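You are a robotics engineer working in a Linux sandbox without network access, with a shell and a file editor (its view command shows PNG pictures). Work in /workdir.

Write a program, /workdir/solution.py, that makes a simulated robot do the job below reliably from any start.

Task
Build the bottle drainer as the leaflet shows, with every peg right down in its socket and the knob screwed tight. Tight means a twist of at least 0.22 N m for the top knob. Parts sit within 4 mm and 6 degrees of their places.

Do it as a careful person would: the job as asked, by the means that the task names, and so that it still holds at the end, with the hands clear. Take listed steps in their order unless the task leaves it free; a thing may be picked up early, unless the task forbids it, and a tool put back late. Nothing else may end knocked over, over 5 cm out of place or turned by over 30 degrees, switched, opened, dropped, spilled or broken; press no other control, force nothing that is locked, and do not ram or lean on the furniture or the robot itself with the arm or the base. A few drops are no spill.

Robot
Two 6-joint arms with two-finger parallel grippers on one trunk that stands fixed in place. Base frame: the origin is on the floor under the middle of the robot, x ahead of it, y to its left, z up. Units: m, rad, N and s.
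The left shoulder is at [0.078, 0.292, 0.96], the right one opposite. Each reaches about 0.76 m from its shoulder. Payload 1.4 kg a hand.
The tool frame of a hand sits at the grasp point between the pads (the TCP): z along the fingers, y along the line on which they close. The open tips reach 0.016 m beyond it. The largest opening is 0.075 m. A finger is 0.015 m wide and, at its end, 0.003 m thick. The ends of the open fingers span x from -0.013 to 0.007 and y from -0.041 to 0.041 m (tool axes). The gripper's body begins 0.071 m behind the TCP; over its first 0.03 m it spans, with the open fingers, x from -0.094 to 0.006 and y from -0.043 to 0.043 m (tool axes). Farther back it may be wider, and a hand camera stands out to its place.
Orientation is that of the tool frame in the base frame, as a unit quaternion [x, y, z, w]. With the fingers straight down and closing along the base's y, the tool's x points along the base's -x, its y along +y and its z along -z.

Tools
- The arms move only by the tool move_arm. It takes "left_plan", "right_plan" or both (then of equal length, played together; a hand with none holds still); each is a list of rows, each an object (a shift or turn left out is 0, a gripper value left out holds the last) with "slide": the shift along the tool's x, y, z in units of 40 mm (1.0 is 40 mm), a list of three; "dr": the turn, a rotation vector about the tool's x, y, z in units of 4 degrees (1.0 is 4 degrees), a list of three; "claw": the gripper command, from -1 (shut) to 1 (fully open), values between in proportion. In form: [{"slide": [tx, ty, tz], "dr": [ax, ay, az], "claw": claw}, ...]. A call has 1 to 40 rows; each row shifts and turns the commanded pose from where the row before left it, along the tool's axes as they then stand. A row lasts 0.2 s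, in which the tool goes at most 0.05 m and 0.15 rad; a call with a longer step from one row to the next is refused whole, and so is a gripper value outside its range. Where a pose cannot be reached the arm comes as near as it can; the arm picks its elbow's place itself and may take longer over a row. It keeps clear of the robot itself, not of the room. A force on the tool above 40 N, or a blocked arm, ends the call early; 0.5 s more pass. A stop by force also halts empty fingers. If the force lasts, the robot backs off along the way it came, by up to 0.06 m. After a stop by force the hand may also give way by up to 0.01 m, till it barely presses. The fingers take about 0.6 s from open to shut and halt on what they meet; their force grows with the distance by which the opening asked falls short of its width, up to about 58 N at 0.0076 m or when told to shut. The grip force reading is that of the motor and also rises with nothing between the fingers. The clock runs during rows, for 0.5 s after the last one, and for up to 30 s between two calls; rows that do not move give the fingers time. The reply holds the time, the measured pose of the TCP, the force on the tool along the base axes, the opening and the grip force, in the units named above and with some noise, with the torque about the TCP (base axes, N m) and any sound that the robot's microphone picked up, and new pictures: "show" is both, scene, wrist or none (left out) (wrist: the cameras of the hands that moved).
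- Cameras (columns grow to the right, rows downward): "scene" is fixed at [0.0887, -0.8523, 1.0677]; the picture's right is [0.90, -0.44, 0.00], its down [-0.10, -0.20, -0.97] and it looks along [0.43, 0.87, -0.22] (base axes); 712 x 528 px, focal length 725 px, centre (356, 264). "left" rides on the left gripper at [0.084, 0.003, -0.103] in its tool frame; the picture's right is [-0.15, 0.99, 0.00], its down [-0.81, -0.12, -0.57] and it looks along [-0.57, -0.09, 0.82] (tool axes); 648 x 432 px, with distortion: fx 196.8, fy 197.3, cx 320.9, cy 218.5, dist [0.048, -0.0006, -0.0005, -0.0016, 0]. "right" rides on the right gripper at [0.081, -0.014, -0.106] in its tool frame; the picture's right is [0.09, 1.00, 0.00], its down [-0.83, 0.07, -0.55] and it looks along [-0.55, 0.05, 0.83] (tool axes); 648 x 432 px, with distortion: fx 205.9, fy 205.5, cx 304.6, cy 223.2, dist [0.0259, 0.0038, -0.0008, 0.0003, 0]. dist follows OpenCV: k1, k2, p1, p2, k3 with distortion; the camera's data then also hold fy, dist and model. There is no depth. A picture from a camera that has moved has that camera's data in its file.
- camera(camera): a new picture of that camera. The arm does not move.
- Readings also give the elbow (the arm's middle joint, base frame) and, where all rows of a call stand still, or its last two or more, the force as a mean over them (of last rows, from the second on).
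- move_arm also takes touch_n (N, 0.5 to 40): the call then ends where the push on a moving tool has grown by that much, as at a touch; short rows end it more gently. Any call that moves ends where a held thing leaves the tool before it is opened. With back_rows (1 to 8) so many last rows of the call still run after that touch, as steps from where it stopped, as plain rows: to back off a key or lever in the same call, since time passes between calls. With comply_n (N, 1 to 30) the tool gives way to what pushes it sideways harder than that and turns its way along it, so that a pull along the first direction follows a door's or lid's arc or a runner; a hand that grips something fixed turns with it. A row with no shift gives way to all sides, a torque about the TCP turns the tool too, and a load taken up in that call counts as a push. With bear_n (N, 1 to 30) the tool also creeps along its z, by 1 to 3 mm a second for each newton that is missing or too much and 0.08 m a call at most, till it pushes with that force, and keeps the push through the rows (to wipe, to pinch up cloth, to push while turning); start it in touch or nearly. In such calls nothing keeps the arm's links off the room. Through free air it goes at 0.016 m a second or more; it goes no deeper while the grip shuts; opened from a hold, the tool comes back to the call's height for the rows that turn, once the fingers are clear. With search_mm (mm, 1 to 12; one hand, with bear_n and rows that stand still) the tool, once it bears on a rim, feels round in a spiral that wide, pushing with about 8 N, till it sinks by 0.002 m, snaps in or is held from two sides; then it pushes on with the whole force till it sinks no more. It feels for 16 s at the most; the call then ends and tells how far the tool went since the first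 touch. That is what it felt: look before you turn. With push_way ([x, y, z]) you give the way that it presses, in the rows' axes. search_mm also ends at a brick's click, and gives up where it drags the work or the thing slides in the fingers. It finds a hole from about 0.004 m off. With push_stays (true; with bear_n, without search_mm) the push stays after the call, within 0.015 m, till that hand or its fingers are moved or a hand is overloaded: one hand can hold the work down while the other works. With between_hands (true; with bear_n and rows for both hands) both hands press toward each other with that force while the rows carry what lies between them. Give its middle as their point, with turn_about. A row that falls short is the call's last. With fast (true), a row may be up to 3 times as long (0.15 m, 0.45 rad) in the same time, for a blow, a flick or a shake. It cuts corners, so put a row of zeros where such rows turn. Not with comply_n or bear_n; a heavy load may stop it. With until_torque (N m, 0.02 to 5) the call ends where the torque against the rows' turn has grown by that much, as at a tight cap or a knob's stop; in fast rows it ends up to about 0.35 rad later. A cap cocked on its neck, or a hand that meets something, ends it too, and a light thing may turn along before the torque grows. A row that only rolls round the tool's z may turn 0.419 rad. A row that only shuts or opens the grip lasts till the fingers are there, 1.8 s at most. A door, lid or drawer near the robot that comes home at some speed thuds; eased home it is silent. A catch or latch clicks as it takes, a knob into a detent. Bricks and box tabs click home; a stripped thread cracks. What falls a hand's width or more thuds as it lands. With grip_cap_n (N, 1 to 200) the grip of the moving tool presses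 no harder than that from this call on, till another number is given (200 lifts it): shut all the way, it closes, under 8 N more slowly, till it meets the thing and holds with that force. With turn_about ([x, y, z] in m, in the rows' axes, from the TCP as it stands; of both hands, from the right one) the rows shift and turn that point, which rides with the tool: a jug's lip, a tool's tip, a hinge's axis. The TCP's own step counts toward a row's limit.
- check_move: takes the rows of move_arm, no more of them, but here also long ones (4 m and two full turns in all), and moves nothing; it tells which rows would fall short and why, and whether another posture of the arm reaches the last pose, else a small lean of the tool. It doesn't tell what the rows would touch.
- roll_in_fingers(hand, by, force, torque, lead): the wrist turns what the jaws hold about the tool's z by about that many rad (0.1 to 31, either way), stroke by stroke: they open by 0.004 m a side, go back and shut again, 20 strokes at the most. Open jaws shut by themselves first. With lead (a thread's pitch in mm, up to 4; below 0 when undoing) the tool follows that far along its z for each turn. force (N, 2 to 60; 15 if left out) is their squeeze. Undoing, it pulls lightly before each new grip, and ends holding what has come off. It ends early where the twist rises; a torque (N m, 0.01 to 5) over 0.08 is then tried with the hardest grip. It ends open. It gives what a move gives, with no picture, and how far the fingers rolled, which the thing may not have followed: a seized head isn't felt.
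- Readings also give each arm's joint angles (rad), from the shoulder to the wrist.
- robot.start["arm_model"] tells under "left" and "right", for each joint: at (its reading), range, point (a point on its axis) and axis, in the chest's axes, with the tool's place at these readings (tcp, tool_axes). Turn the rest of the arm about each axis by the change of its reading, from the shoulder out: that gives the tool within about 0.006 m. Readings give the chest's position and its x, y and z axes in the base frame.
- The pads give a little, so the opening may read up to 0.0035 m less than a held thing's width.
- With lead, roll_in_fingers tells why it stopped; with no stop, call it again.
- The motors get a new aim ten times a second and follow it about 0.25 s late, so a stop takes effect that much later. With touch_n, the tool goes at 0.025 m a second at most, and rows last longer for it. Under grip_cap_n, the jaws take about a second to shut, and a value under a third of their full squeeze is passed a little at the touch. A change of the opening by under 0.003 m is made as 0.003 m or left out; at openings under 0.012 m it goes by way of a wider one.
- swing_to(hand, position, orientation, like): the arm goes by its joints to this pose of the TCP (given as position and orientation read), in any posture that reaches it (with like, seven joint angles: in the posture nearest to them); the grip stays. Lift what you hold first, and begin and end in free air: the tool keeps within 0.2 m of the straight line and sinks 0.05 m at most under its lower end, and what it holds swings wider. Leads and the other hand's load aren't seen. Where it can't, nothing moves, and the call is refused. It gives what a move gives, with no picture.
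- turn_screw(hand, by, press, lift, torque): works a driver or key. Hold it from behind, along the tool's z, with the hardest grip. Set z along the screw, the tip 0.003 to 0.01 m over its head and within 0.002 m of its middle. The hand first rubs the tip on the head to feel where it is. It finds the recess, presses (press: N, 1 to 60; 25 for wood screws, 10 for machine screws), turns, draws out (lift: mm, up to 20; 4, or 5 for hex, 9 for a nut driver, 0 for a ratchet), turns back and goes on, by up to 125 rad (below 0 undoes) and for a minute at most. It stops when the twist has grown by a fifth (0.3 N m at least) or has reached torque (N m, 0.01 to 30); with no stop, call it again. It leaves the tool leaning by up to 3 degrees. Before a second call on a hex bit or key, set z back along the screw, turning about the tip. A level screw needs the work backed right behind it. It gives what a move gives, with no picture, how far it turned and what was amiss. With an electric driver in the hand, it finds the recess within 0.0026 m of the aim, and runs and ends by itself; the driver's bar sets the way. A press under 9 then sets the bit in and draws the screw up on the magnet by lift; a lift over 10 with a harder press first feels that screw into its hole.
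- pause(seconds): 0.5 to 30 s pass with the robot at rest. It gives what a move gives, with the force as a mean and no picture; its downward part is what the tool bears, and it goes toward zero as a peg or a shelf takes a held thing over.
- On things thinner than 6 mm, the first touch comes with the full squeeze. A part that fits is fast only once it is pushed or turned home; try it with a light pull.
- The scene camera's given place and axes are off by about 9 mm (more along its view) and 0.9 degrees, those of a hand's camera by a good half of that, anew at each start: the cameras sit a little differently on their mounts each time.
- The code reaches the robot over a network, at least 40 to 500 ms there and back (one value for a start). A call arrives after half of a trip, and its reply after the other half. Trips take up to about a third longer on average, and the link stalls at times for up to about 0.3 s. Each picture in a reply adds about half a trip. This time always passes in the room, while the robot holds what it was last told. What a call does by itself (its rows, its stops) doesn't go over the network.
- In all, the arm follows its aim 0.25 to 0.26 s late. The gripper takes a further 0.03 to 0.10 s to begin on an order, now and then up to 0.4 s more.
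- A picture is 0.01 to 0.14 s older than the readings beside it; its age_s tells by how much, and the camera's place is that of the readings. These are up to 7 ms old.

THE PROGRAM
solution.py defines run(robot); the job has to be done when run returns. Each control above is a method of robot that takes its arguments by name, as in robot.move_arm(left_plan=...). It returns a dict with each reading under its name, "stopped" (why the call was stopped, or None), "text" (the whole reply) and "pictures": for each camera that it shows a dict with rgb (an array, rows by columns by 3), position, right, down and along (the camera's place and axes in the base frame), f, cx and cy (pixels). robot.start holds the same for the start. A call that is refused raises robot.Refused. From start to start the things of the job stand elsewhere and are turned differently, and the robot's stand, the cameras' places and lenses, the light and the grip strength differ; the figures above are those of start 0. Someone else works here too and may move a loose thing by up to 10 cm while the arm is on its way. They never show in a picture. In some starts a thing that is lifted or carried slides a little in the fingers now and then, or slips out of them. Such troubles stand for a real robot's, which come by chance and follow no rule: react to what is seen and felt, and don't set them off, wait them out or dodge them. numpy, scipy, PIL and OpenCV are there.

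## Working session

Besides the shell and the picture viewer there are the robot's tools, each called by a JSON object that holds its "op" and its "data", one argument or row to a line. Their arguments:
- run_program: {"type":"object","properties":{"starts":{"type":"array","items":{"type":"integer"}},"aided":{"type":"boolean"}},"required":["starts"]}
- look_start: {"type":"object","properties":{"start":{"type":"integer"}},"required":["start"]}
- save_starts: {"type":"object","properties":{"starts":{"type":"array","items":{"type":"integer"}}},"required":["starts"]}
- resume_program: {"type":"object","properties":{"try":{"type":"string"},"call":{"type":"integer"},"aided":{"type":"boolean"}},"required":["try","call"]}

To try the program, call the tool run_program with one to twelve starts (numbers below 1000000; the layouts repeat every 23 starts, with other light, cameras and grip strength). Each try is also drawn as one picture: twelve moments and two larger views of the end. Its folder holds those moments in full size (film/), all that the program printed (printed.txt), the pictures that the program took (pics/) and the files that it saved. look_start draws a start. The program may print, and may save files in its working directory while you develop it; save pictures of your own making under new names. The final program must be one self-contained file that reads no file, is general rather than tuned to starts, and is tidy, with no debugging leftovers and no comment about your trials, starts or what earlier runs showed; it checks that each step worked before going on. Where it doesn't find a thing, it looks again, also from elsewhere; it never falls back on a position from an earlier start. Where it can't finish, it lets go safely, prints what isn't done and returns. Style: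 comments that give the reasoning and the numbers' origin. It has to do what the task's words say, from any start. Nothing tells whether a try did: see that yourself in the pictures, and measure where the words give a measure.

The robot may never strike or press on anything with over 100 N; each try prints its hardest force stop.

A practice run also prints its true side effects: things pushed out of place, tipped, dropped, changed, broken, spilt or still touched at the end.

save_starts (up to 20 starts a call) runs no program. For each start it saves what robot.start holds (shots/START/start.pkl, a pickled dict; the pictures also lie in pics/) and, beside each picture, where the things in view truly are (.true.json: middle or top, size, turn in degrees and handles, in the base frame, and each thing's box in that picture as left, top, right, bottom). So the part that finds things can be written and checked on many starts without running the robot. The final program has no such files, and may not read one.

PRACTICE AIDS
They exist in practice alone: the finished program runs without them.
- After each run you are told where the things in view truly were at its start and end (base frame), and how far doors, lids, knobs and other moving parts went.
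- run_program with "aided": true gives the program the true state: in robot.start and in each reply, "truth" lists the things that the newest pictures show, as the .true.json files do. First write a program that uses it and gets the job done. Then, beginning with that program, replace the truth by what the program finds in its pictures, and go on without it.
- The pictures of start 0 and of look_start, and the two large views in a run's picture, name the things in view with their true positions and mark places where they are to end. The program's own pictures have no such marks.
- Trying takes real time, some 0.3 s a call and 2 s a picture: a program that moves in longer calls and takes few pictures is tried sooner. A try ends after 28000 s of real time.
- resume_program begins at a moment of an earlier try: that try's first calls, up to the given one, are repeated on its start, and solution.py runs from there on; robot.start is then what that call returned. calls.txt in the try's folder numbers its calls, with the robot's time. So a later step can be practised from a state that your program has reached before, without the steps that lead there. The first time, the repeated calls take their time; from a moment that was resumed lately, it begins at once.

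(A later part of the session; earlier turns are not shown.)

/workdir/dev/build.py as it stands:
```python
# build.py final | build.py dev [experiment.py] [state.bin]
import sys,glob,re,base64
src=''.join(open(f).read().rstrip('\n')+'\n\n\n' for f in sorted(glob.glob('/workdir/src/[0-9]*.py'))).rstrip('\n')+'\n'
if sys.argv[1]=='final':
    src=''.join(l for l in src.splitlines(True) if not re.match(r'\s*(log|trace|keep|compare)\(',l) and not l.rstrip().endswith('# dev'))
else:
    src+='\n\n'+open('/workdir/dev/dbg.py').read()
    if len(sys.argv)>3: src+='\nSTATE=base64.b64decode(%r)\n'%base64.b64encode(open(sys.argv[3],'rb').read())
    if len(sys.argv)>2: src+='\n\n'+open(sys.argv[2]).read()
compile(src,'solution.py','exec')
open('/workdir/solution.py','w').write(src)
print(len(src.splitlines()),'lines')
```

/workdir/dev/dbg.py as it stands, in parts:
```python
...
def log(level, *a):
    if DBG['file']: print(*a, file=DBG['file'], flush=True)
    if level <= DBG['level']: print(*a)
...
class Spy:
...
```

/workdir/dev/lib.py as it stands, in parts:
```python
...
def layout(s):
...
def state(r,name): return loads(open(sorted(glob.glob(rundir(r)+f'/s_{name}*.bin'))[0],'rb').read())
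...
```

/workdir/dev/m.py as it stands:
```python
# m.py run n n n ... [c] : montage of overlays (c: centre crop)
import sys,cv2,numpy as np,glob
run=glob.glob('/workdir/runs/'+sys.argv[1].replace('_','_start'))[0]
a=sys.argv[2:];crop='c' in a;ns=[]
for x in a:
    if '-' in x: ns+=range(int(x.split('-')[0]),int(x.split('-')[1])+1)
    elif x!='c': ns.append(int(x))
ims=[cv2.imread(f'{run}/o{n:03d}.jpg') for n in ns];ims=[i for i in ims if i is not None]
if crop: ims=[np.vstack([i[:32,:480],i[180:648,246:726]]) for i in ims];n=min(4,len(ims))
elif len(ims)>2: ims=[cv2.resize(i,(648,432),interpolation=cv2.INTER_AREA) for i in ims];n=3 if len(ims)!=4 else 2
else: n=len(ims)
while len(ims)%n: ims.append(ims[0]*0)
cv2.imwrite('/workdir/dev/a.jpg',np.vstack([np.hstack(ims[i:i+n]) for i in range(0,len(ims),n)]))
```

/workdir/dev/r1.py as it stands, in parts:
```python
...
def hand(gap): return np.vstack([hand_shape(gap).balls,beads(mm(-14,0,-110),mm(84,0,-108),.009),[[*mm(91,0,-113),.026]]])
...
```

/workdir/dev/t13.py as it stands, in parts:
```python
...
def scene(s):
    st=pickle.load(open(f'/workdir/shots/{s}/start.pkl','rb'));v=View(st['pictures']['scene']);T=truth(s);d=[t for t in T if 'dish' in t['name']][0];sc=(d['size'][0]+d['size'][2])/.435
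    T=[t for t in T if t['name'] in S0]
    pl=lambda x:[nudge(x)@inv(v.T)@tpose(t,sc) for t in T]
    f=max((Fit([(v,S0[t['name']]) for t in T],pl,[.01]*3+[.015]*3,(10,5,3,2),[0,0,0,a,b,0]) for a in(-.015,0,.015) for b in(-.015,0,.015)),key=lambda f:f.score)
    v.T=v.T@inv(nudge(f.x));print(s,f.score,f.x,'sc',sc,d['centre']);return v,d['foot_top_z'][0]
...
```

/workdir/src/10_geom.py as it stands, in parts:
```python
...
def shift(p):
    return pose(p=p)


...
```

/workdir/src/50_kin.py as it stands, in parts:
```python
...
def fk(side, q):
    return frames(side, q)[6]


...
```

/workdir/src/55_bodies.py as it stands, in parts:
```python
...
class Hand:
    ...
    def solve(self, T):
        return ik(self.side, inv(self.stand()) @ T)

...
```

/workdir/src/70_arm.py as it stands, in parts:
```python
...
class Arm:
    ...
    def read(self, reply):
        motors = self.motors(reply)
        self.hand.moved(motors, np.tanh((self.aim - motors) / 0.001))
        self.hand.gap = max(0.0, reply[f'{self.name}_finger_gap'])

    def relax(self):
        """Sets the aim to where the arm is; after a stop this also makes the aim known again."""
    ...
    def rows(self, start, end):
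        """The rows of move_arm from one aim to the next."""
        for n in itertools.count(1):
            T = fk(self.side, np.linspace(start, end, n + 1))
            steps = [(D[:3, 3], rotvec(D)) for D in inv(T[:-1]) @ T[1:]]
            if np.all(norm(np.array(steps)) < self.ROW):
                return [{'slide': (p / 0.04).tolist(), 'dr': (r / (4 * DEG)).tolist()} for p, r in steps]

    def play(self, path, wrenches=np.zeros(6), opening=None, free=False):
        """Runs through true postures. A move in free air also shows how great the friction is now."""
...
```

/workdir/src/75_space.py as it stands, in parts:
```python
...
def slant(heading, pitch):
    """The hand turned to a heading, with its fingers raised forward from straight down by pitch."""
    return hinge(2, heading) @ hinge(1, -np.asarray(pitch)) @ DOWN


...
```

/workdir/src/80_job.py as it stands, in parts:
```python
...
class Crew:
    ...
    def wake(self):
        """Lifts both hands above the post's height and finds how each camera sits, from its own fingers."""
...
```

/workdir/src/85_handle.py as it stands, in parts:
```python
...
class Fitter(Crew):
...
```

```bash
cd /workdir && grep -v -e cand -e 'inf pitch' runs/011_start0/dbg.txt | sed -n '17,$p' | sed 's/<<module.*_code//; s/ z 0\..*//' | cut -c1-170; grep -v cand runs/011_start1/dbg.txt | tail -14 | head -6; python dev/m.py 011_0 11 14 15 16 20 23 24 26 c
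```

```text
P8 c25 t63 right look_at<survey [-0.6  0.1  0.2] dis 0.58/102 red 0.56/312 spa 0.63/38 rac 0.67/217 rac 0.73/324
P9 c28 t77 left look_at<find_key [ 0.6 -0.5  0.6] dis 0.77/258 gre 0.53/42 red 0.56/41 spa 0.63/36 rac 0.75/395
   key 180 42.6
   key 77 59.5
   key 102 25.0
   key 181 42.5
   key 181 42.5
   key 181 42.5
   vs truth dis [ 5.2 -1.2 -0.9] -0.5; gre [ 3.7 -2.7 -0.8] 0.2; red [ 4.5 -0.6 -0.8] -0.5; spa [ 4.3 -2.  -0.8]
   option left 1.13 pitch 45 take 0.74 [ 0.    -0.001]
P10 c30 t84 left take<<module> [ 0.2 -0.8 -0.3] gre 0.67/397 kno 0.67/41 rac 0.81/18
P11 c32 t88 left take<<module> [ 0.  -0.4 -0.6] gre 0.67/304 kno 0.74/37 rac 0.86/29
   shut 0.0286 0.02874888861311852 [-1.  -0.4 -0.6  0.1 -0.1 -0.1] 58.0
P12 c35 t94 left watch<take [ 0.2  0.2 -0. ] gre 0.66/299 kno 0.67/27 rac 0.90/44
   in hand [34.1  0.1 33.3] [-0.705  0.004 -0.709] x [ 0.3  0.1  0.1  1.7 -0.3 -3.6] gap 0.0286
   vs truth dis [ 4.6 -0.9  0.3] -0.4; gre [ 3.9 -1.8  0.8] -0.3; red [ 4.1 -0.3  0.4] -0.5; spa [ 3.7 -1.5  0.5]
P13 c37 t100 left watch<enter [ 0.2  0.1 -0.6] dis 0.80/226 gre 0.68/304 red 0.58/261 rac 0.67/263
   in hand [34.1  0.1 33.2] [-0.705  0.003 -0.709] x [ 0.3  0.1  0.   3.1 -0.8 -1.4] gap 0.0286
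   hover [-1.7  4.8 -3.9] [-1.1  1.2 -0.2] lag [  3. -34.  -2. -36. -12.  -2.] [1.3, 0.0, -2.1]
P14 c39 t103 left watch<enter [ 0.1 -0.1 -0.1] dis 0.83/219 gre 0.69/303 red 0.58/256 rac 0.66/267
   in hand [34.1  0.1 33.2] [-0.706  0.002 -0.708] x [ 0.3  0.1  0.   3.1  0.7 -0.4] gap 0.0286
   seen [-1.8  5.  -3.9] [-1.1  1.3 -0.3] lag [  3. -34.  -2. -36. -12.  -2.] [1.3, 0.0, -2.1]
   trim [ 3.3  3.9  2.5  0.5 -0.5  0.1] [  0.  -10.   -0.  -20.2   0.    6.9] [ 4.6 -4.9  4.  -9.   1.4 10.6] [0.5 4.8 1.8]
   trim [ 0.5  4.8  1.8  0.4 -0.3  0. ] [  0.   -7.7   0.  -15.   11.8   0. ] [ -2.   -7.1   2.6 -11.4  19.6   2.7] [ 2.8 -0.1  0.6]
   trim [ 2.8 -0.1  0.6 -0.1 -0.4 -0.4] [  0.   -1.4   0.   -6.8 -11.9   0. ] [ 1.8 -0.1 -0.6 -0.6 -7.8 -2.6] [0.8 1.1 0.4]
   trim [ 0.8  1.1  0.4 -0.  -0.3 -0.2] [ 0.  -1.3 -0.  -5.2  0.   0. ] [-0.  0. -0. -0. -0.  0.] [0.8 1.1 0.4]
   trim [ 0.8  1.1  0.4 -0.  -0.3 -0.2] [ 0.  -1.3  0.  -5.2  0.   0. ] [-0.  0. -0. -0. -0.  0.] [0.8 1.1 0.4]
   trim [ 0.8  1.1  0.4 -0.  -0.3 -0.2] [ 0.  -1.3  0.  -5.1  0.   0. ] [-0.  0. -0. -0. -0.  0.] [0.8 1.1 0.4]
   in -3 [ -0.8   1.8 -11.6] [-1.1  0.6 -0.2] lag [ -5.   1.  -4. -35.  -8.  -6.] [-1.2, -0.8, -2.2]
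   in -10 [  0.1   1.5 -10.8] [-0.4  0.5 -0.1] lag [  3. -40.   8. -48.   5.   7.] [2.3, -1.1, -0.9]
   in -20 [  0.2   1.3 -19.3] [0.  0.2 0. ] lag [  4. -30.  -5. -34.  -5.   6.] [3.4, -0.4, -2.5]
   in -30 [ -0.5   0.9 -36.1] [-0.7  0.7 -0.1] lag [  2.   2.   3. -39. -15.   5.] [-0.3, -0.9, -0.7]
   in -36 [  0.4   0.7 -37.5] [-0.4  0.3 -0. ] lag [ -3. -40.   5. -41. -13.   5.] [5.4, -2.7, -1.9]
P15 c51 t123 left watch<enter [ 0.6 -0.4  0.2] dis 0.78/244 gre 0.65/304 red 0.57/266 rac 0.66/275
   in hand [34.1  0.  33.3] [-0.705  0.003 -0.709] x [ 0.3  0.   0.1  4.1 -0.   0.3] gap 0.0286
   seen [ -0.4   1.4 -38. ] [-0.5  0.4 -0.1] lag [ -3. -40.   5. -41. -13.   5.] [5.4, -2.7, -1.9]
   vs truth dis [ 5.3 -0.9  0.8] -0.6; gre [ 4.3 -0.4  1.3] -0.6; red [ 4.3 -0.5  0.9] -0.4; spa [ 4.1 -1.5  0.9]
[ 12.982  12.962  12.962  12.938  12.909  12.909  12.877  12.877  12.877  12.877  12.839  12.839  12.839  12.795  12.795  12.795  12.795  12.795  12.033   9.079   8.908  
   6.382   3.382   2.263   1.255  -1.745  -4.681  -5.095  -5.095  -5.095  -5.095  -5.095  -6.523  -9.523 -10.678 -10.678 -10.678 -10.678 -10.678 -10.678 -11.315 -14.315 -
P16 c53 t128 left watch<<module> [-0.2  1.  -0.1] dis 0.75/244 gre 0.65/295 red 0.58/265 rac 0.63/273
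   in hand [34.1  0.1 33. ] [-0.705  0.002 -0.709] x [ 0.3  0.1 -0.2  3.6 -0.6  0.2] gap 0.0286
[-0.001  0.001 -0.121]
   vs truth dis [ 5.  -1.3  1.4] -0.6; gre [ 4.6 -1.5  1.7] -0.6; red [ 4.2 -0.7  1.4] -0.4; spa [ 4.  -1.7  1.5]
P17 c55 t132 left <module><_run_code [-0.   0.1 -0.1] dis 0.68/588 gre 0.64/372 red 0.58/265 spa 0.53/19 rac 0.61/272
   vs truth dis [ 4.6 -1.   1.4] -1.0; gre [ 4.6 -1.2  1.2] -0.4; red [ 4.2 -0.8  1.4] -0.4; spa [ 4.  -1.8  1.5]
P18 c57 t138 left <module><_run_code [-0.2 -0.1  0.3] dis 0.70/423 gre 0.62/193 red 0.61/270 spa 0.57/32 rac 0.68/274
   vs truth dis [ 4.7 -0.9  1.1] -1.2; gre [ 4.6 -1.   1.1] -0.4; red [ 4.1 -0.8  1.1] -0.4; spa [ 4.  -1.8  1.3]
seated [-0.167  0.163  0.188  7.197 -0.316 15.139]
   option left 2.56 pitch 65 take 2.43 [ 0.13  -0.565]
   option left 1.35 pitch 50 take 1.22 [0.427 0.383]
   option left 0.56 pitch 20 take 0.42 [-0.121  0.555]
   option left 0.45 pitch 20 take 0.42 [-0.543  0.166]
   option left 0.54 pitch 20 take 0.42 [-0.417 -0.394]
   option right 0.53 pitch 25 take 0.41 [ 0.13  -0.565]
   option right 2.95 pitch 65 take 2.39 [-0.121  0.555]
   option right 0.5 pitch 20 take 0.4 [-0.543  0.166]
   option right 0.42 pitch 20 take 0.4 [-0.417 -0.394]
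P19 c60 t151 right take<<module> [0.1 0.2 0.5] dis 0.60/415 gre 0.51/251 red 0.65/300 spa 0.69/36 rac 0.73/426
P20 c62 t155 right take<<module> [-0.3  0.3 -0. ] dis 0.62/319 gre 0.55/197 red 0.66/353 spa 0.67/30 rac 0.70/394
   trim [-1.3 -1.4  0.1  0.1 -0.1  0.1] [ 0.   0.   0.  -5.5  7.9  0. ] [ 3.4  3.7 -1.5 -1.9  9.2  1.9] [-1.2 -1.3 -0.3]
   trim [-1.2 -1.3 -0.3 -0.1 -0.1  0.1] [ 0.   0.   0.  -5.   7.7  0. ] [  5.6   0.8   4.2 -10.2  12.2  -0.1] [-0.7 -1.7 -0.7]
   trim [-0.7 -1.7 -0.7 -0.3  0.   0.2] [ 0.  -3.4 -0.   0.   9.6  0. ] [-2.9  0.  -0.2  1.5  5.5  0.1] [-1.1  0.4 -0.7]
   trim [-1.1  0.4 -0.7 -0.5 -0.   0.2] [ 0.  -4.3  0.   0.   0.   9.1] [ 1.8  0.4 -0.3 -0.4  1.4  8.3] [-0.9 -0.5 -0.7]
   trim [-0.9 -0.5 -0.7 -0.5 -0.   0. ] [ 0.  -3.8  0.   0.   0.  -7.7] [-2.1 -0.1  0.5  0.5 -0.3 -5.3] [-1.3  0.6 -0.7]
   trim [-1.3  0.6 -0.7 -0.5 -0.   0.1] [ 0.  -4.8  0.   0.  -4.2  0. ] [ 3.6 -0.3 -0.2  0.   1.6 -0.1] [-1.  -0.7 -0.7]
   shut 0.0119 0.013353434327032947 [-0.9 -1.3 -0.7 -0.4 -0.   0.1] 57.7
P21 c71 t169 right watch<take [-0.2 -0.9  0.2] dis 0.61/395 gre 0.53/246 red 0.66/315 rac 0.72/363 peg 0.90/44
   in hand [33.7 -0.1 93.4] [-0.341  0.004 -0.94 ] x [-0.1 -0.1  0.   3.4 -1.2 -2. ] gap 0.0119
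   vs truth dis [ 4.7 -0.9  1.2] -1.4; gre [ 4.3 -0.7  1.3] -0.2; red [ 4.3 -0.5  1.3] -0.4; peg [ 4.5 -0.6  1.4]; spa [ 4.3 -1.7  1.4]
P22 c73 t177 right watch<enter [ 0.4 -0.6  0.3] dis 0.61/421 gre 0.51/216 kno 0.55/14 rac 0.63/271 peg 0.67/44
   in hand [34.1 -0.1 93.3] [-0.344  0.004 -0.939] x [ 0.2 -0.1 -0.2  3.6  2.5 -2.3] gap 0.0119
   hover [-4.1  0.4  5.2] [ 0.  -0.   0.2] lag [  3.  11.   2. -32.  -4.   1.] [-0.4, -0.9, 1.0]
P23 c75 t180 right watch<enter [ 0.4 -0.1 -0. ] dis 0.61/412 gre 0.51/218 kno 0.63/14 rac 0.62/275 peg 0.78/44
   in hand [34.2 -0.1 93.3] [-0.345  0.001 -0.938] x [ 0.4 -0.1 -0.1  1.   4.  -1.3] gap 0.0119
   seen [-3.4  0.6  5. ] [0.2 0.1 0.2] lag [  3.  11.   2. -32.  -4.   1.] [-0.4, -0.9, 1.0]
   trim [-3.5 -0.3 -0.5 -0.1 -0.1 -0.1] [0.  7.5 0.  0.  0.  5.8] [-0.6  8.2 -1.  -2.4  0.1  5.7] [-1.2  0.2  0.3]
   trim [-1.2  0.2  0.3 -0.1 -0.2  0.1] [0.  0.  1.9 0.  0.  4.4] [-1.2  0.3  1.1 -9.5 -0.2  5. ] [-3.6  0.   0.3]
   trim [-3.6  0.   0.3 -0.2  0.   0.2] [ 0.   0.   6.1  0.  -2.5  0. ] [ 0.3  0.1  1.6  0.3 -5.   0. ] [-2.3 -1.2  0.3]
   trim [-2.3 -1.2  0.3 -0.3 -0.1  0.1] [ 0.   0.   4.4  0.   0.  -9.8] [  3.4  -0.    0.2   0.    0.1 -14.5] [-2.2 -1.9  0.4]
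   trim [-2.2 -1.9  0.4 -0.2 -0.  -0.2] [ 0.   0.   4.2 -0.   7.7  6.4] [-0.6  2.3  0.6 -1.8  7.7  7.4] [-1.7  0.   0.6]
   trim [-1.7  0.   0.6 -0.1 -0.1 -0. ] [0.  0.  2.8 0.  0.  3.7] [ 0.5  0.1 -0.1 -0.1 -0.1  3. ] [-1.7 -0.5  0.6]
   in -3 [ 1.2  0.7 -3.6] [ 0.   0.1 -0.2] lag [  4.   8.  10. -18.   7.  -7.] [2.9, -0.5, -0.1]
   in -10 [ 0.6  0.7 -6.8] [-0.   0.1 -0.1] lag [  4.  22.  -9. -27.   7.  -9.] [-4.4, -3.4, 2.8]
   in -20 [  0.4   0.9 -14.4] [-0.1  0.4 -0.1] lag [  5.  30.  -8. -41.   8.  -0.] [-4.6, -4.5, 4.1]
   in -30 [  0.4   0.9 -23.4] [-0.2  0.3 -0. ] lag [  4.  34. -11. -41.   6.   8.] [-4.5, -4.3, 4.2]
   in -36 [  0.3   1.  -29.5] [-0.2  0.3  0. ] lag [  5.  34. -12. -39.   7.   9.] [-4.7, -4.0, 4.5]
P24 c87 t202 right watch<enter [-0.4  0.3 -0.2] dis 0.61/411 gre 0.51/225 kno 0.61/13 rac 0.65/267 peg 0.88/31
   in hand [35.3 -0.2 93. ] [-0.357  0.001 -0.934] x [ 1.4 -0.2 -0.4  0.8 16.2 -1. ] gap 0.0119
   seen [  1.4   1.  -28.9] [0.1 1.  0.4] lag [  5.  34. -12. -39.   7.   9.] [-4.7, -4.0, 4.5]
   vs truth dis [ 4.8 -0.5  1.4] -1.7; gre [ 3.4 -1.2  1.4] -0.7; red [ 4.2 -0.6  1.5] -0.3; peg [ 3.9 -0.8  1. ]; spa [ 4.2 -1.6  1.5]
P25 c89 t205 right <module><_run_code [0.3 0.1 0. ] dis 0.64/531 gre 0.58/299 kno 0.65/14 rac 0.65/269 peg 0.80/66
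   vs truth dis [ 4.8 -0.7  1.3] -1.5; gre [ 3.4 -1.4  1.4] -0.5; red [ 4.2 -0.6  1.5] -0.3; peg [ 4.9 -0.5  1.3]; spa [ 4.2 -1.6  1.5]
P26 c91 t209 right <module><_run_code [ 0.1  0.1 -0. ] dis 0.63/545 gre 0.56/272 kno 0.62/13 rac 0.63/273 peg 0.83/60
   vs truth dis [ 4.8 -0.7  1.3] -1.3; gre [ 3.5 -1.4  1.4] -0.6; red [ 4.3 -0.5  1.5] -0.3; peg [ 5.  -0.6  1.2]; spa [ 4.3 -1.5  1.5]
seated [  0.298   0.167   1.253 -10.453   6.541   0.   ]
   option left 2.59 pitch 60 take 1.96 [ 0.127 -0.562]
   option left 1.36 pitch 50 take 1.22 [0.427 0.385]
   option left 0.55 pitch 20 take 0.41 [-0.119  0.559]
   option left 0.44 pitch 20 take 0.41 [-0.543  0.172]
   option right 0.57 pitch 25 take 0.44 [ 0.127 -0.562]
   option right 3.13 pitch 70 take 2.95 [-0.119  0.559]
   option right 0.55 pitch 25 take 0.44 [-0.543  0.172]
P27 c94 t223 left take<<module> [0.2 0.1 0.2] dis 0.64/592 gre 0.58/292 spa 0.78/13 kno 0.68/13 rac 0.77/383 peg 0.75/16
P28 c96 t227 left take<<module> [ 0.1 -0.4 -0.3] dis 0.65/520 gre 0.61/299 spa 0.79/15 rac 0.77/361
   trim [ 3.1  0.6 -0.4 -0.1  0.3 -0. ] [ 0.   0.   0.  13.   4.3  0. ] [ 1.8  2.6  0.1 13.   6.7  2.1] [-0.7  0.5 -0.5]
   shut 0.0119 0.013364663464196057 [-0.7  0.3 -0.5  0.1 -0.1  0. ] 57.7
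P29 c100 t235 left watch<take [ 0.1 -0.  -0. ] dis 0.64/574 gre 0.60/286 spa 0.76/16 kno 0.59/18 rac 0.78/322 peg 0.85/45 peg 0.71/14
   in hand [34.7  0.3 93.8] [-0.35  -0.002 -0.937] x [ 0.9  0.3 -0.4 -2.1 11.3  1. ] gap 0.0119
   vs truth dis [ 4.9 -0.3  1.4] 0.7; gre [ 3.6 -1.2  1.5] -0.2; red [ 4.4 -0.6  1.5] -0.3; peg [ 3.9 -1.   1.3]; peg [ 4.8 -0.8  1.3]; spa [ 4.5 -1.6  1.5]
P30 c102 t242 left watch<enter [ 0.2  0.1 -0.3] dis 0.68/494 gre 0.66/270 red 0.58/256 spa 0.56/8 rac 0.67/228 peg 0.72/45 peg 0.72/55
   in hand [37.1  0.3 93.2] [-0.373 -0.003 -0.928] x [ 3.3  0.3 -1.  -2.3 36.8  1.5] gap 0.0119
   hover [ 5.2 -1.   2.3] [0.1 0.8 0.1] lag [ -3.  13.   8. -27.  -3.  -7.] [-0.8, 0.0, 1.7]
P31 c104 t246 left watch<enter [ 0.2 -0.3 -0.1] dis 0.69/453 gre 0.62/234 red 0.58/265 spa 0.57/14 rac 0.65/227 peg 0.73/46 peg 0.73/54
   in hand [38.3  0.3 92.9] [-0.384 -0.002 -0.923] x [ 4.5  0.3 -1.3 -2.  48.2  1.3] gap 0.0119
   seen [ 6.7 -0.9  2.3] [0.2 1.5 0.1] lag [ -3.  13.   8. -27.  -3.  -7.] [-0.8, 0.0, 1.7]
   trim [ 6.6 -0.9  0.4 -0.1 -0.6 -0. ] [  0.    0.    0.  -19.7   0.   -4.8] [ -2.    3.2   0.4 -22.8  -3.4  -9.1] [ 0.4 -0.4  0.4]
   in -3 [ 0.3 -0.3 -1.8] [ 0.  -0.1 -0.1] lag [ -3.  17.   2. -19.   5.   7.] [-3.5, 2.3, 5.1]
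   in -10 [-0.1 -0.3 -2.4] [-0.  -0.2  0.1] lag [ -7.  45. -30. -37.  -5.   3.] [-13.0, 5.4, 11.3]
   in -20 [-15.3   3.1  -4.3] [-0.4 -2.3  0.1] lag [-10.  69. -27. -27.  -6.  -4.] [-16.5, 6.1, 16.0]
   in -30 [-51.5  12.6  -8.9] [-1.8 -7.6  0.3] lag [-14.  54.  -1.  57.  -1.  -0.] [-10.7, 3.9, 10.2]
   in -36 [-57.4  13.7 -10.9] [-2.1 -8.6  0.6] lag [-13.  65.   1. 102.   0.   5.] [-8.7, 4.0, 13.7]
P32 c111 t268 left watch<enter [-2.1 -0.1 -0.3] dis 0.66/590 gre 0.62/375 red 0.59/187 spa 0.70/8 rac 0.72/293 peg 0.50/42 peg 0.74/62
   in hand [41.1  0.2 91.9] [-0.411 -0.002 -0.911] x [ 7.3  0.2 -2.3 -1.  78.1  3.2] gap 0.012
   seen [-54.5  13.7  -8.3] [-2.  -7.3  0.5] lag [-13.  65.   1. 102.   0.   5.] [-8.7, 4.0, 13.7]
   vs truth dis [ 4.4 -0.4  0.6] 0.7; gre [ 4.2 -0.2  0.7] 0.0; red [ 4.5 -0.7  0.7] -0.3; peg [ 19.5 -10.9   7.1]; peg [ 5.1 -0.3  0.9]; spa [ 4.9 -1.5  0.7]
P33 c113 t271 left <module><_run_code [ 1.2  0.7 -0.1] dis 0.63/558 gre 0.58/382 red 0.61/224 spa 0.71/12 rac 0.71/280 peg 0.19/67 peg 0.75/62
   vs truth dis [ 4.5 -0.9  0.7] 0.6; gre [ 4.3 -0.7  0.8] -0.0; red [ 4.5 -0.7  0.7] -0.3; peg [80.7  5.2 58.9]; peg [ 5.  -0.9  1. ]; spa [ 4.8 -1.5  0.8]
P34 c115 t275 left <module><_run_code [ 0.4 -0.5 -0. ] dis 0.64/582 gre 0.62/377 red 0.64/246 spa 0.70/7 rac 0.71/258 peg 0.26/64 peg 0.77/61
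   vs truth dis [ 4.4 -0.7  0.7] 0.6; gre [ 4.2 -0.4  0.8] 0.1; red [ 4.5 -0.7  0.8] -0.3; peg [80.7  5.1 58.9]; peg [ 5.  -0.7  1. ]; spa [ 4.8 -1.5  0.8]
seated [ 0.075 -0.068 -1.045  5.546  9.41   0.   ]
real 281.878048658371 19.948023237
   vs truth dis [-3.3 -4.2  5.1] -0.6; gre [-0.9 -5.7  4.3] -0.6; red [-0.5 -3.9  4.3] -1.9; spa [-0.3 -4.5  4.4]
   option left inf pitch 30 take inf [-0.001  0.   ]
   option right 2.03 pitch 60 take 1.76 [-0.001  0.   ]
   found green hub [ 0.739 -0.163] 0.67
P10 c29 t75 right take<<module> [9.  0.7 2.9] dis 0.33/30 gre 0.67/355 red 0.48/169 spa! 0.45/15 rac 0.67/80 z 0.7227 s 1.033
Traceback (most recent call last):
```

View /workdir/dev/a.jpg

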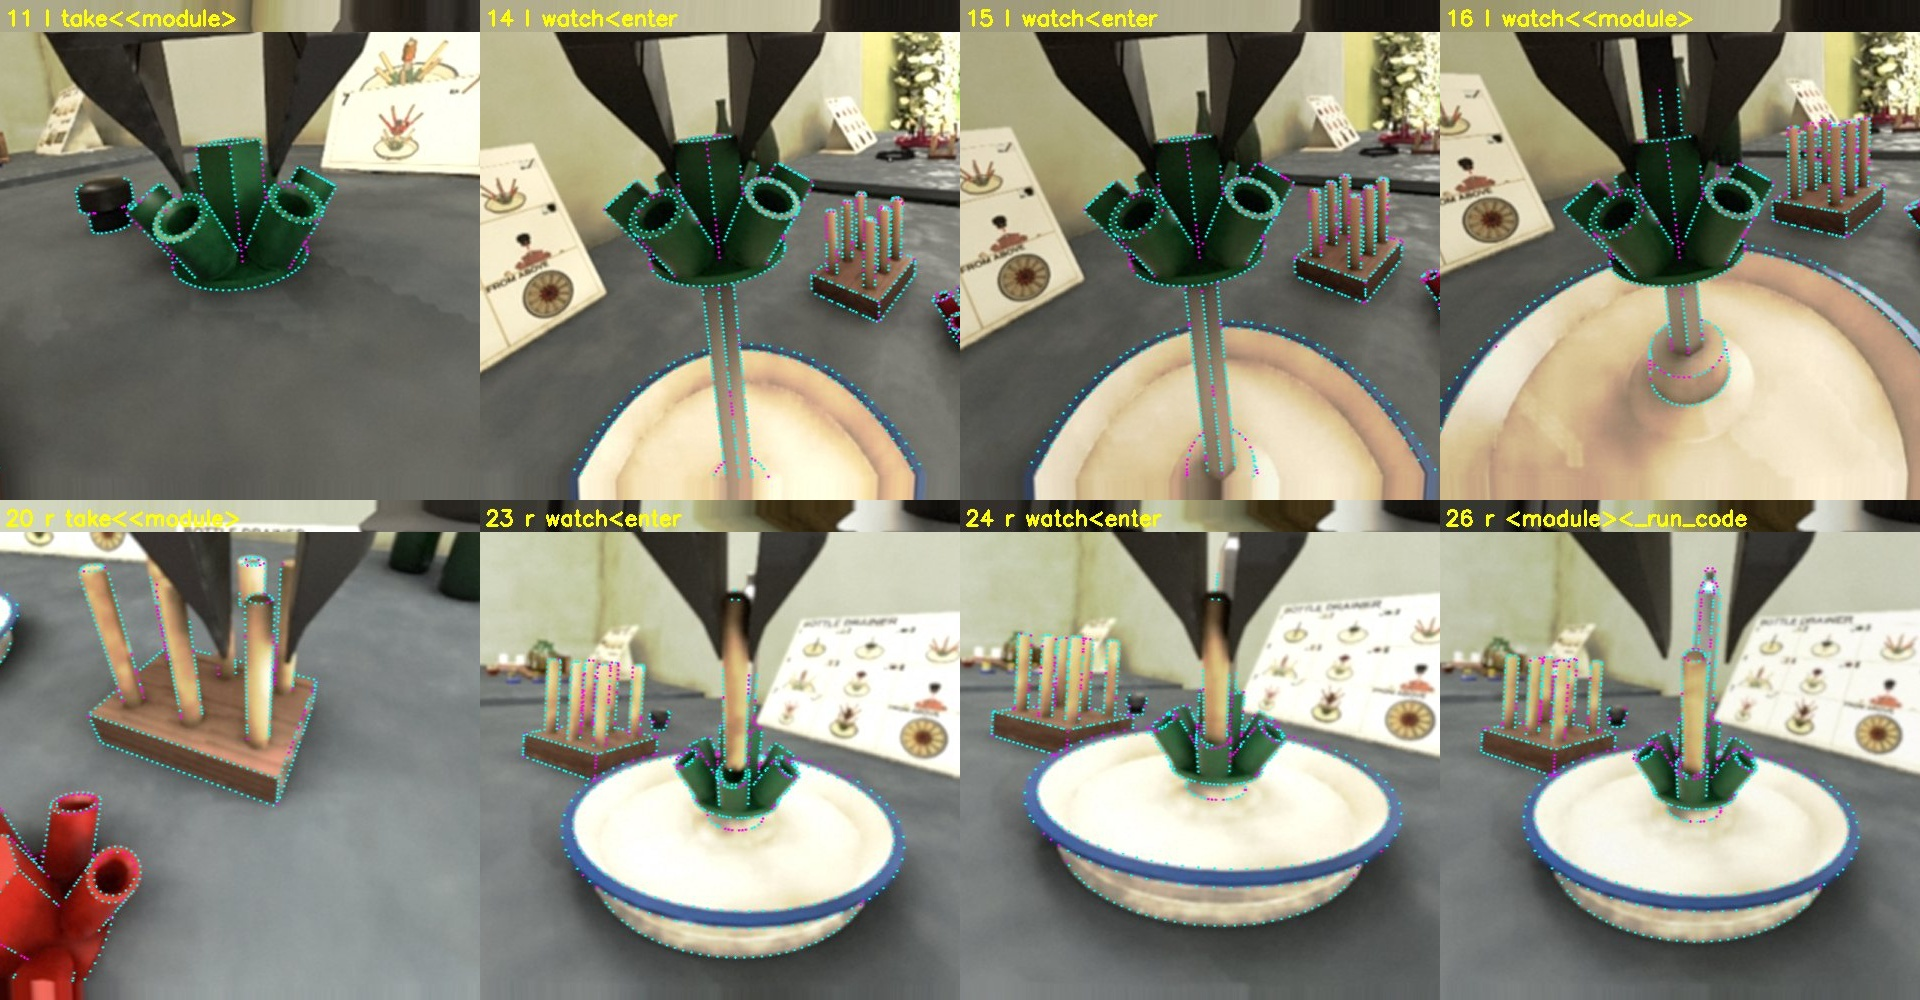

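```bash
cd /workdir && python - <<'E'
import cv2,numpy as np
ims=[cv2.resize(cv2.imread(f'runs/011_start0/o{n:03d}.jpg')[250:520,400:560],None,fx=2.4,fy=2.4,interpolation=cv2.INTER_CUBIC) for n in (23,29,30,31,32)]
cv2.imwrite('dev/a.jpg',np.hstack(ims))
E
cat > dev/x3.py <<'E'
def run(robot):
    c=Fitter(Spy(robot));S=c.scene;a=c.arms[0]
    c.wake()
    a.play(np.linspace(a.hand.q,a.hand.solve(shift((.5,.35,1.0))@slant(-.3,.8)),12))
    def step(d,n=1,hold=1,tag=''):
        m0=a.hand.motors;p0=fk(-1,m0)[:3,3];c0=fk(-1,a.aim)[:3,3];rows=[]
        for i in range(n):
            rows+=a.rows(a.aim,a.aim+d/n*1e-3);a.aim=a.aim+d/n*1e-3
        r=a.robot.move_arm(left_plan=rows+[{'slide':[0,0,0]}]*hold);a.read(r)
        log(1,tag,d.round(1),'moved',((a.hand.motors-m0)*1e3).round().astype(int),'lag',((a.aim-a.hand.motors)*1e3).round().astype(int),'dp',((fk(-1,a.aim)[:3,3]-r['left_position'])*1e3).round(1))
    I=np.eye(6)
    a.relax()
    for j in (4,3):
        for d in (8,8,4,4,4,-16,-4,-4,-4,20,4,-24): step(I[j]*d)
        a.relax()
    step(np.ones(6)*30,5);step(np.zeros(6))
    for d in (4,4,-16,-4,20): step(I[4]*d,1)
    for d in (4,4,-26,-4,30): step(I[3]*d,1)
    for j in (0,1,2):
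        for d in (2,)*6: step(I[j]*d,1)
E
python dev/build.py dev dev/x3.py
```

```text
1689 lines
```

{"op": "run_program", "data": {
  "starts": [0],
  "aided": true
}}

```text
start 0: the program ran to its end; ended at 106 s after 66 calls; force stops 0; side effects: none; picture: runs/012_start0/film.png
truly, at the start (base frame, m): drip dish middle [0.528, 0.068, 0.821], turned 103.0 degrees; green hub middle [0.663, 0.302, 0.745], turned 139.0 degrees; red hub middle [0.385, -0.205, 0.745], turned -156.0 degrees; drainer peg middle [0.457, 0.347, 0.781], turned 25.0 degrees; drainer peg middle [0.505, 0.364, 0.781], turned 122.0 degrees; drainer peg middle [0.472, 0.304, 0.781], turned -92.0 degrees; drainer peg middle [0.521, 0.321, 0.781], turned 155.0 degrees; drainer peg middle [0.488, 0.26, 0.781], turned -114.0 degrees; drainer peg middle [0.536, 0.277, 0.781], turned 56.0 degrees; drainer peg middle [0.503, -0.199, 0.781], turned 107.0 degrees; drainer peg middle [0.553, -0.21, 0.781], turned 155.0 degrees; drainer peg middle [0.494, -0.244, 0.781], turned -107.0 degrees; drainer peg middle [0.544, -0.255, 0.781], turned 65.0 degrees; drainer peg middle [0.484, -0.289, 0.781], turned 137.0 degrees; drainer peg middle [0.534, -0.3, 0.781], turned 88.0 degrees; wooden spacer middle [0.733, -0.239, 0.745], turned 170.0 degrees
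truly, at the end (base frame, m): drip dish middle [0.528, 0.068, 0.821], turned 103.0 degrees; green hub middle [0.663, 0.302, 0.745], turned 139.0 degrees; red hub middle [0.385, -0.205, 0.745], turned -156.0 degrees; drainer peg middle [0.457, 0.347, 0.781], turned 25.0 degrees; drainer peg middle [0.505, 0.364, 0.781], turned 122.0 degrees; drainer peg middle [0.472, 0.304, 0.781], turned -92.0 degrees; drainer peg middle [0.521, 0.321, 0.781], turned 155.0 degrees; drainer peg middle [0.488, 0.26, 0.781], turned -114.0 degrees; drainer peg middle [0.536, 0.277, 0.781], turned 56.0 degrees; drainer peg middle [0.503, -0.199, 0.781], turned 107.0 degrees; drainer peg middle [0.553, -0.21, 0.781], turned 155.0 degrees; drainer peg middle [0.494, -0.244, 0.781], turned -107.0 degrees; drainer peg middle [0.544, -0.255, 0.781], turned 65.0 degrees; drainer peg middle [0.484, -0.289, 0.781], turned 137.0 degrees; drainer peg middle [0.534, -0.3, 0.781], turned 88.0 degrees; wooden spacer middle [0.733, -0.239, 0.745], turned 170.0 degrees
```

```bash
cd /workdir && cat runs/012_start0/dbg.txt | sed 's/  */ /g; s/\. / /g; s/\.]/]/g'
```

```text
fingers 0.8703992318735643
fingers 0.7601258869215307
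 [0 0 0 0 8 0] moved [ 1 0 0 -3 5 0] lag [ 0 2 -1 4 3 -2] dp [-0.4 0.4 -0.7]
 [0 0 0 0 8 0] moved [-1 0 0 0 10 0] lag [ 1 1 -2 4 1 -2] dp [-0.3 -0.3 -0.3]
 [0 0 0 0 4 0] moved [0 0 0 0 0 0] lag [ 1 1 -2 4 5 -2] dp [-0.3 0.4 -0.4]
 [0 0 0 0 4 0] moved [-1 0 0 0 0 -2] lag [ 1 1 -2 3 8 0] dp [-0.2 0.6 -0.5]
 [0 0 0 0 4 0] moved [ 1 0 0 0 11 2] lag [ 1 1 -1 4 2 -2] dp [-0.5 -0.1 -0.5]
 [ -0 -0 -0 -0 -16 -0] moved [ 0 0 1 1 -5 0] lag [ 0 1 -2 2 -9 -2] dp [ 0 -1.6 0.3]
 [-0 -0 -0 -0 -4 -0] moved [ 0 0 0 0 -2 0] lag [ 1 1 -2 2 -11 -2] dp [ 0.1 -2.1 0.3]
 [-0 -0 -0 -0 -4 -0] moved [ 1 0 0 0 -7 0] lag [ 0 1 -2 3 -8 -2] dp [-0.2 -1.3 0.3]
 [-0 -0 -0 -0 -4 -0] moved [0 0 0 0 0 0] lag [ 0 1 -2 3 -12 -2] dp [-0.2 -2.2 0.3]
 [ 0 0 0 0 20 0] moved [ 0 -1 0 3 3 -2] lag [ 1 1 -2 0 5 0] dp [ 0.4 0.5 -0 ]
 [0 0 0 0 4 0] moved [ 0 0 0 -5 2 0] lag [ 1 2 -2 5 7 0] dp [-0.5 0.5 -0.7]
 [ -0 -0 -0 -0 -24 -0] moved [ 0 1 0 0 -12 0] lag [ 1 1 -2 5 -5 0] dp [-0.6 -1.3 -0.1]
 [0 0 0 8 0 0] moved [ 0 -1 0 7 0 0] lag [ 0 1 0 1 -2 -2] dp [-0.1 -0.4 -0.5]
 [0 0 0 8 0 0] moved [-2 1 0 7 0 -2] lag [ 2 0 0 2 -2 0] dp [-0.3 -1.4 -0.3]
 [0 0 0 4 0 0] moved [3 0 2 0 0 2] lag [-1 0 -2 5 -2 -2] dp [-0.8 -0.1 -0 ]
 [0 0 0 4 0 0] moved [0 0 0 5 0 0] lag [ 0 0 -2 4 -2 -2] dp [-0.5 -0.2 -0 ]
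 [0 0 0 4 0 0] moved [0 0 0 0 0 0] lag [ 0 0 -2 9 -2 -2] dp [-1.4 -0.4 -0.4]
 [ -0 -0 -0 -16 -0 -0] moved [-2 0 0 -3 0 0] lag [ 1 0 -1 -4 -2 -2] dp [ 1.2 -0.5 0.9]
 [-0 -0 -0 -4 -0 -0] moved [ 2 0 0 -6 0 0] lag [-1 0 -2 -3 -2 -2] dp [0.8 0.3 1 ]
 [-0 -0 -0 -4 -0 -0] moved [-1 0 0 0 0 0] lag [ 0 0 -1 -6 -2 -2] dp [1.6 0.2 1.3]
 [-0 -0 -0 -4 -0 -0] moved [ 0 0 0 -1 0 0] lag [-1 0 -1 -9 -2 -2] dp [2.1 0.5 1.6]
 [ 0 0 0 20 0 0] moved [0 0 0 7 0 0] lag [-1 0 -1 4 -2 -2] dp [-0.7 0 0.1]
 [0 0 0 4 0 0] moved [-1 0 0 0 0 0] lag [ 0 0 -1 8 -2 -2] dp [-1.4 -0.4 -0.5]
 [ -0 -0 -0 -24 -0 -0] moved [ 0 0 0 -6 0 0] lag [ 0 0 -1 -10 -2 -2] dp [2.4 0.4 1.7]
 [30 30 30 30 30 30] moved [27 21 22 21 22 22] lag [4 9 7 9 8 8] dp [-3.8 -1.5 -7.7]
 [0 0 0 0 0 0] moved [0 0 0 0 0 0] lag [4 9 7 9 8 8] dp [-3.8 -1.5 -7.7]
 [0 0 0 0 4 0] moved [0 2 0 4 0 2] lag [ 4 8 8 5 12 6] dp [-3 -0.6 -6.8]
 [0 0 0 0 4 0] moved [0 2 0 2 7 0] lag [4 6 8 4 9 6] dp [-2.7 -0.9 -5.8]
 [ -0 -0 -0 -0 -16 -0] moved [ 0 0 0 -2 -3 4] lag [ 4 6 8 5 -4 2] dp [-2.8 -2.9 -5.4]
 [-0 -0 -0 -0 -4 -0] moved [ 0 0 0 0 -5 -2] lag [ 4 6 7 5 -3 4] dp [-2.7 -2.9 -5.5]
 [ 0 0 0 0 20 0] moved [ 0 1 2 -1 8 0] lag [4 5 6 6 9 4] dp [-2.6 -0.7 -5 ]
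 [0 0 0 4 0 0] moved [-1 0 0 2 0 0] lag [5 5 6 8 9 4] dp [-3.3 -1.3 -5.3]
 [0 0 0 4 0 0] moved [ 2 -1 1 9 4 0] lag [3 6 6 3 5 4] dp [-2 -0.8 -4.7]
 [ -0 -0 -0 -26 -0 -0] moved [ -2 1 0 -15 -2 0] lag [ 4 5 6 -8 7 4] dp [ 0.3 -0.9 -3.4]
 [-0 -0 -0 -4 -0 -0] moved [0 0 0 0 0 0] lag [ 4 5 6 -12 7 4] dp [ 1.1 -0.8 -2.9]
 [ 0 0 0 30 0 0] moved [ 0 -1 0 15 4 0] lag [4 6 5 3 3 4] dp [-1.9 -1.8 -4.6]
 [2 0 0 0 0 0] moved [1 0 0 0 0 2] lag [5 5 5 3 3 2] dp [-1.8 -1.9 -4.4]
 [2 0 0 0 0 0] moved [0 0 0 0 0 0] lag [7 5 5 3 3 2] dp [-1.7 -2.6 -4.4]
 [2 0 0 0 0 0] moved [ 1 -1 0 0 0 0] lag [7 6 5 3 3 2] dp [-1.6 -2.9 -4.7]
 [2 0 0 0 0 0] moved [ 1 0 0 -1 0 0] lag [8 6 5 3 3 2] dp [-1.6 -3.2 -4.7]
 [2 0 0 0 0 0] moved [ 1 1 -1 0 0 0] lag [9 5 6 4 3 2] dp [-2 -3.7 -4.7]
 [2 0 0 0 0 0] moved [3 0 1 1 0 0] lag [7 6 5 3 3 2] dp [-1.7 -2.9 -4.5]
 [0 2 0 0 0 0] moved [0 0 1 0 0 0] lag [7 8 5 3 3 2] dp [-1.6 -2.9 -5.2]
 [0 2 0 0 0 0] moved [ 5 1 -1 0 3 1] lag [2 9 5 3 0 1] dp [-1.9 -1.1 -5.9]
 [0 2 0 0 0 0] moved [0 0 0 0 0 0] lag [ 2 11 5 3 0 1] dp [-1.9 -1.2 -6.7]
 [0 2 0 0 0 0] moved [0 0 0 0 0 0] lag [ 2 13 5 3 0 1] dp [-1.8 -1.2 -7.3]
 [0 2 0 0 0 0] moved [-2 3 0 0 -2 0] lag [ 4 12 5 3 2 1] dp [-1.7 -1.6 -6.9]
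 [0 2 0 0 0 0] moved [ 0 2 0 0 0 -1] lag [ 4 12 4 2 2 2] dp [-1.5 -1.7 -6.8]
 [0 0 2 0 0 0] moved [0 0 0 0 0 0] lag [ 4 12 6 2 2 2] dp [-2 -1.8 -7.5]
 [0 0 2 0 0 0] moved [0 3 3 0 0 0] lag [4 9 6 2 2 2] dp [-1.8 -1.7 -6.1]
 [0 0 2 0 0 0] moved [1 0 0 0 0 1] lag [3 9 8 2 2 1] dp [-2.3 -1.6 -6.8]
 [0 0 2 0 0 0] moved [ 0 -1 3 -1 0 0] lag [ 3 10 7 3 2 1] dp [-2.5 -1.4 -7 ]
 [0 0 2 0 0 0] moved [0 1 5 1 0 0] lag [3 9 4 3 2 1] dp [-1.7 -1.2 -5.6]
 [0 0 2 0 0 0] moved [ 0 1 0 2 2 -1] lag [2 9 7 1 0 2] dp [-1.9 -1.3 -5.9]
```

View /workdir/dev/a.jpg

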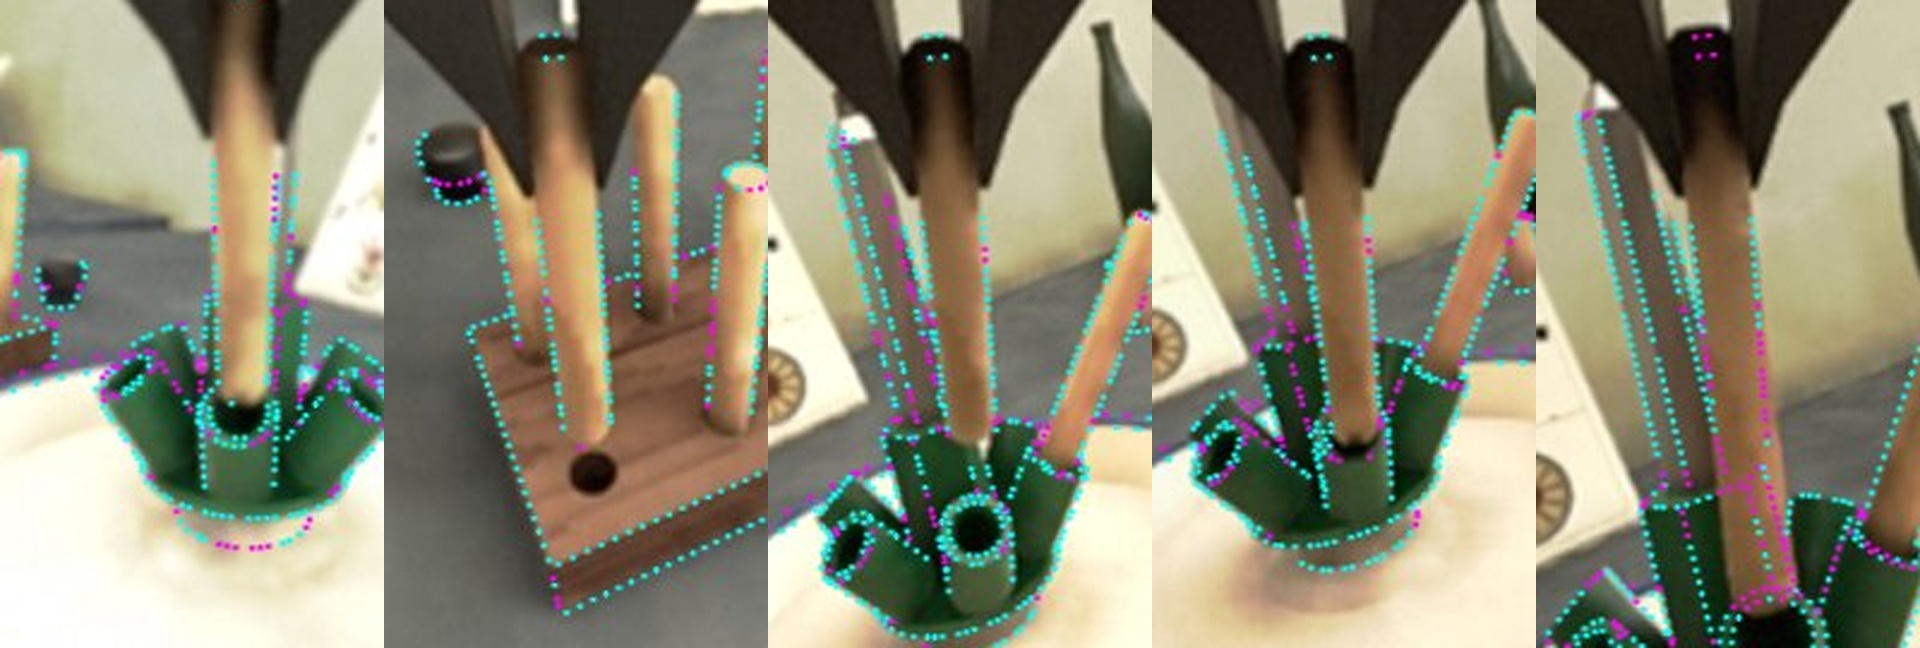

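```bash
cd /workdir && grep -v -e cand -e 'key ' runs/011_start1/dbg.txt | head -20 | cut -c1-170; python dev/m.py 011_1 5-10; cd dev; cat > t17.py <<'E'
from lib import *
for r in ('011_0','011_1'):
    c=state(r,'key');b=c.scene.belief;sd=np.sqrt(np.diag(b.P))
    for a in c.arms:
        for n,at in(('off',a.hand.offsets),('foot',a.hand.footing),('cam',a.camera.at)): print(a.name,n,(b.x[at]*1e3).round(1),(sd[at]*1e3).round(1))
    print(b.x[:2],sd[:2]*1e3,layout(int(r[4:]))[1:])
E
python t17.py
```

```text
fingers 0.8359323806555363
fingers 0.6667419633814813
   found rack [0.527 0.18 ] 0.76
   found green hub [ 0.757 -0.142] 0.57
   found red hub [0.715 0.193] 0.44
P1 c10 t17 left look_at<survey [-8.2 -1.9  0.3] gre 0.57/126 red 0.44/122 rac 0.76/346 z 0.7286 s 1.004
   found dish [ 0.521 -0.078] 0.56
   found spacer [0.699 0.282] 0.71
P2 c12 t24 left look_at<survey [ 0.5 -0.1 -0.5] dis 0.56/233 gre 0.49/140 red 0.45/128 spa 0.71/36 rac 0.74/361 z 0.7229 s 1.021
   found rack [ 0.517 -0.38 ] 0.68
P3 c14 t31 left look_at<survey [ 1.8 -0.3  1.8] dis 0.71/299 gre 0.43/104 red 0.52/161 spa 0.77/72 rac 0.83/391 rac 0.68/327 z 0.7208 s 1.025
P4 c16 t36 left look_at<survey [-0.6  0.2 -0.3] dis 0.58/94 gre 0.41/96 red 0.37/36 spa 0.74/41 rac 0.75/249 rac 0.64/205 z 0.7206 s 1.026
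P5 c19 t45 right look_at<survey [7.4 2.3 3.5] dis 0.82/168 gre 0.58/183 rac 0.78/258 z 0.7216 s 1.028
P6 c21 t50 right look_at<survey [-0.8 -3.9 -4.5] dis 0.84/117 gre 0.57/221 red 0.68/167 rac 0.84/144 z 0.7215 s 1.034
   found green hub [ 0.737 -0.177] 0.57
P7 c23 t56 right look_at<survey [ 2.8 -4.7 -1. ] dis 0.50/283 gre 0.57/213 red 0.48/61 spa 0.74/41 rac 0.75/318 z 0.7230 s 1.037
P8 c25 t63 right look_at<survey [-2.3  1.3 -0.4] dis 0.68/206 gre 0.44/26 red 0.44/85 rac 0.79/129 rac 0.78/387 z 0.7228 s 1.037
   vs truth dis [-3.3 -4.2  5.1] -0.6; gre [-0.9 -5.7  4.3] -0.6; red [-0.5 -3.9  4.3] -1.9; spa [-0.3 -4.5  4.4]
   option left inf pitch 30 take inf [-0.001  0.   ]
   option right 2.03 pitch 60 take 1.76 [-0.001  0.   ]
left off [  4.    6.2 -10.4 -11.9  14.6  24.6] [4.3 3.3 6.4 7.  3.2 4.7]
left foot [ -0.3  -1.2  -0.3  -0.2 -10.8   0. ] [5.7 2.2 2.5 2.  2.7 0. ]
left cam [ 2.6  1.5 -7.4  1.8  2.8  1.7] [0.7 0.4 0.6 2.6 3.9 2.7]
right off [  3.3   4.4   4.1 -27.3  19.2  -4.8] [4.3 4.  6.7 8.3 3.4 4.8]
right foot [ -0.7   1.2   0.4  -1.2 -16.7   0. ] [5.7 2.2 2.5 2.1 2.9 0. ]
right cam [  1.6  -5.1 -10.2  -2.7  -1.9  -4.4] [0.7 0.4 0.6 2.9 3.8 2.8]
[0.716 1.028] [2.63 1.96] (1.025287356321839, 0.717)
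left off [  1.1   7.1 -14.4 -20.6 -24.  -31.3] [4.4 3.9 5.5 6.2 3.3 5.1]
left foot [-10.4   1.3   2.1   0.6 -20.    0. ] [5.7 2.2 2.3 2.4 3.1 0. ]
left cam [ 5.9 -3.5 -2.9 -0.4 -0.3 -2.2] [0.6 0.4 0.5 2.9 4.  2.4]
right off [ 0.2 -5.   0.1 76.6 28.4 47. ] [4.4 3.8 3.8 4.5 3.2 4.6]
right foot [ 11.1  -1.1  -2.2  -5.7 -17.    0. ] [5.6 2.2 2.3 2.3 3.  0. ]
right cam [-0.5 -1.9  2.8 -9.1 -2.1  0.1] [0.6 0.3 0.5 2.3 3.7 2.6]
[0.723 1.037] [2.422 1.617] (1.0298850574712644, 0.718)
```

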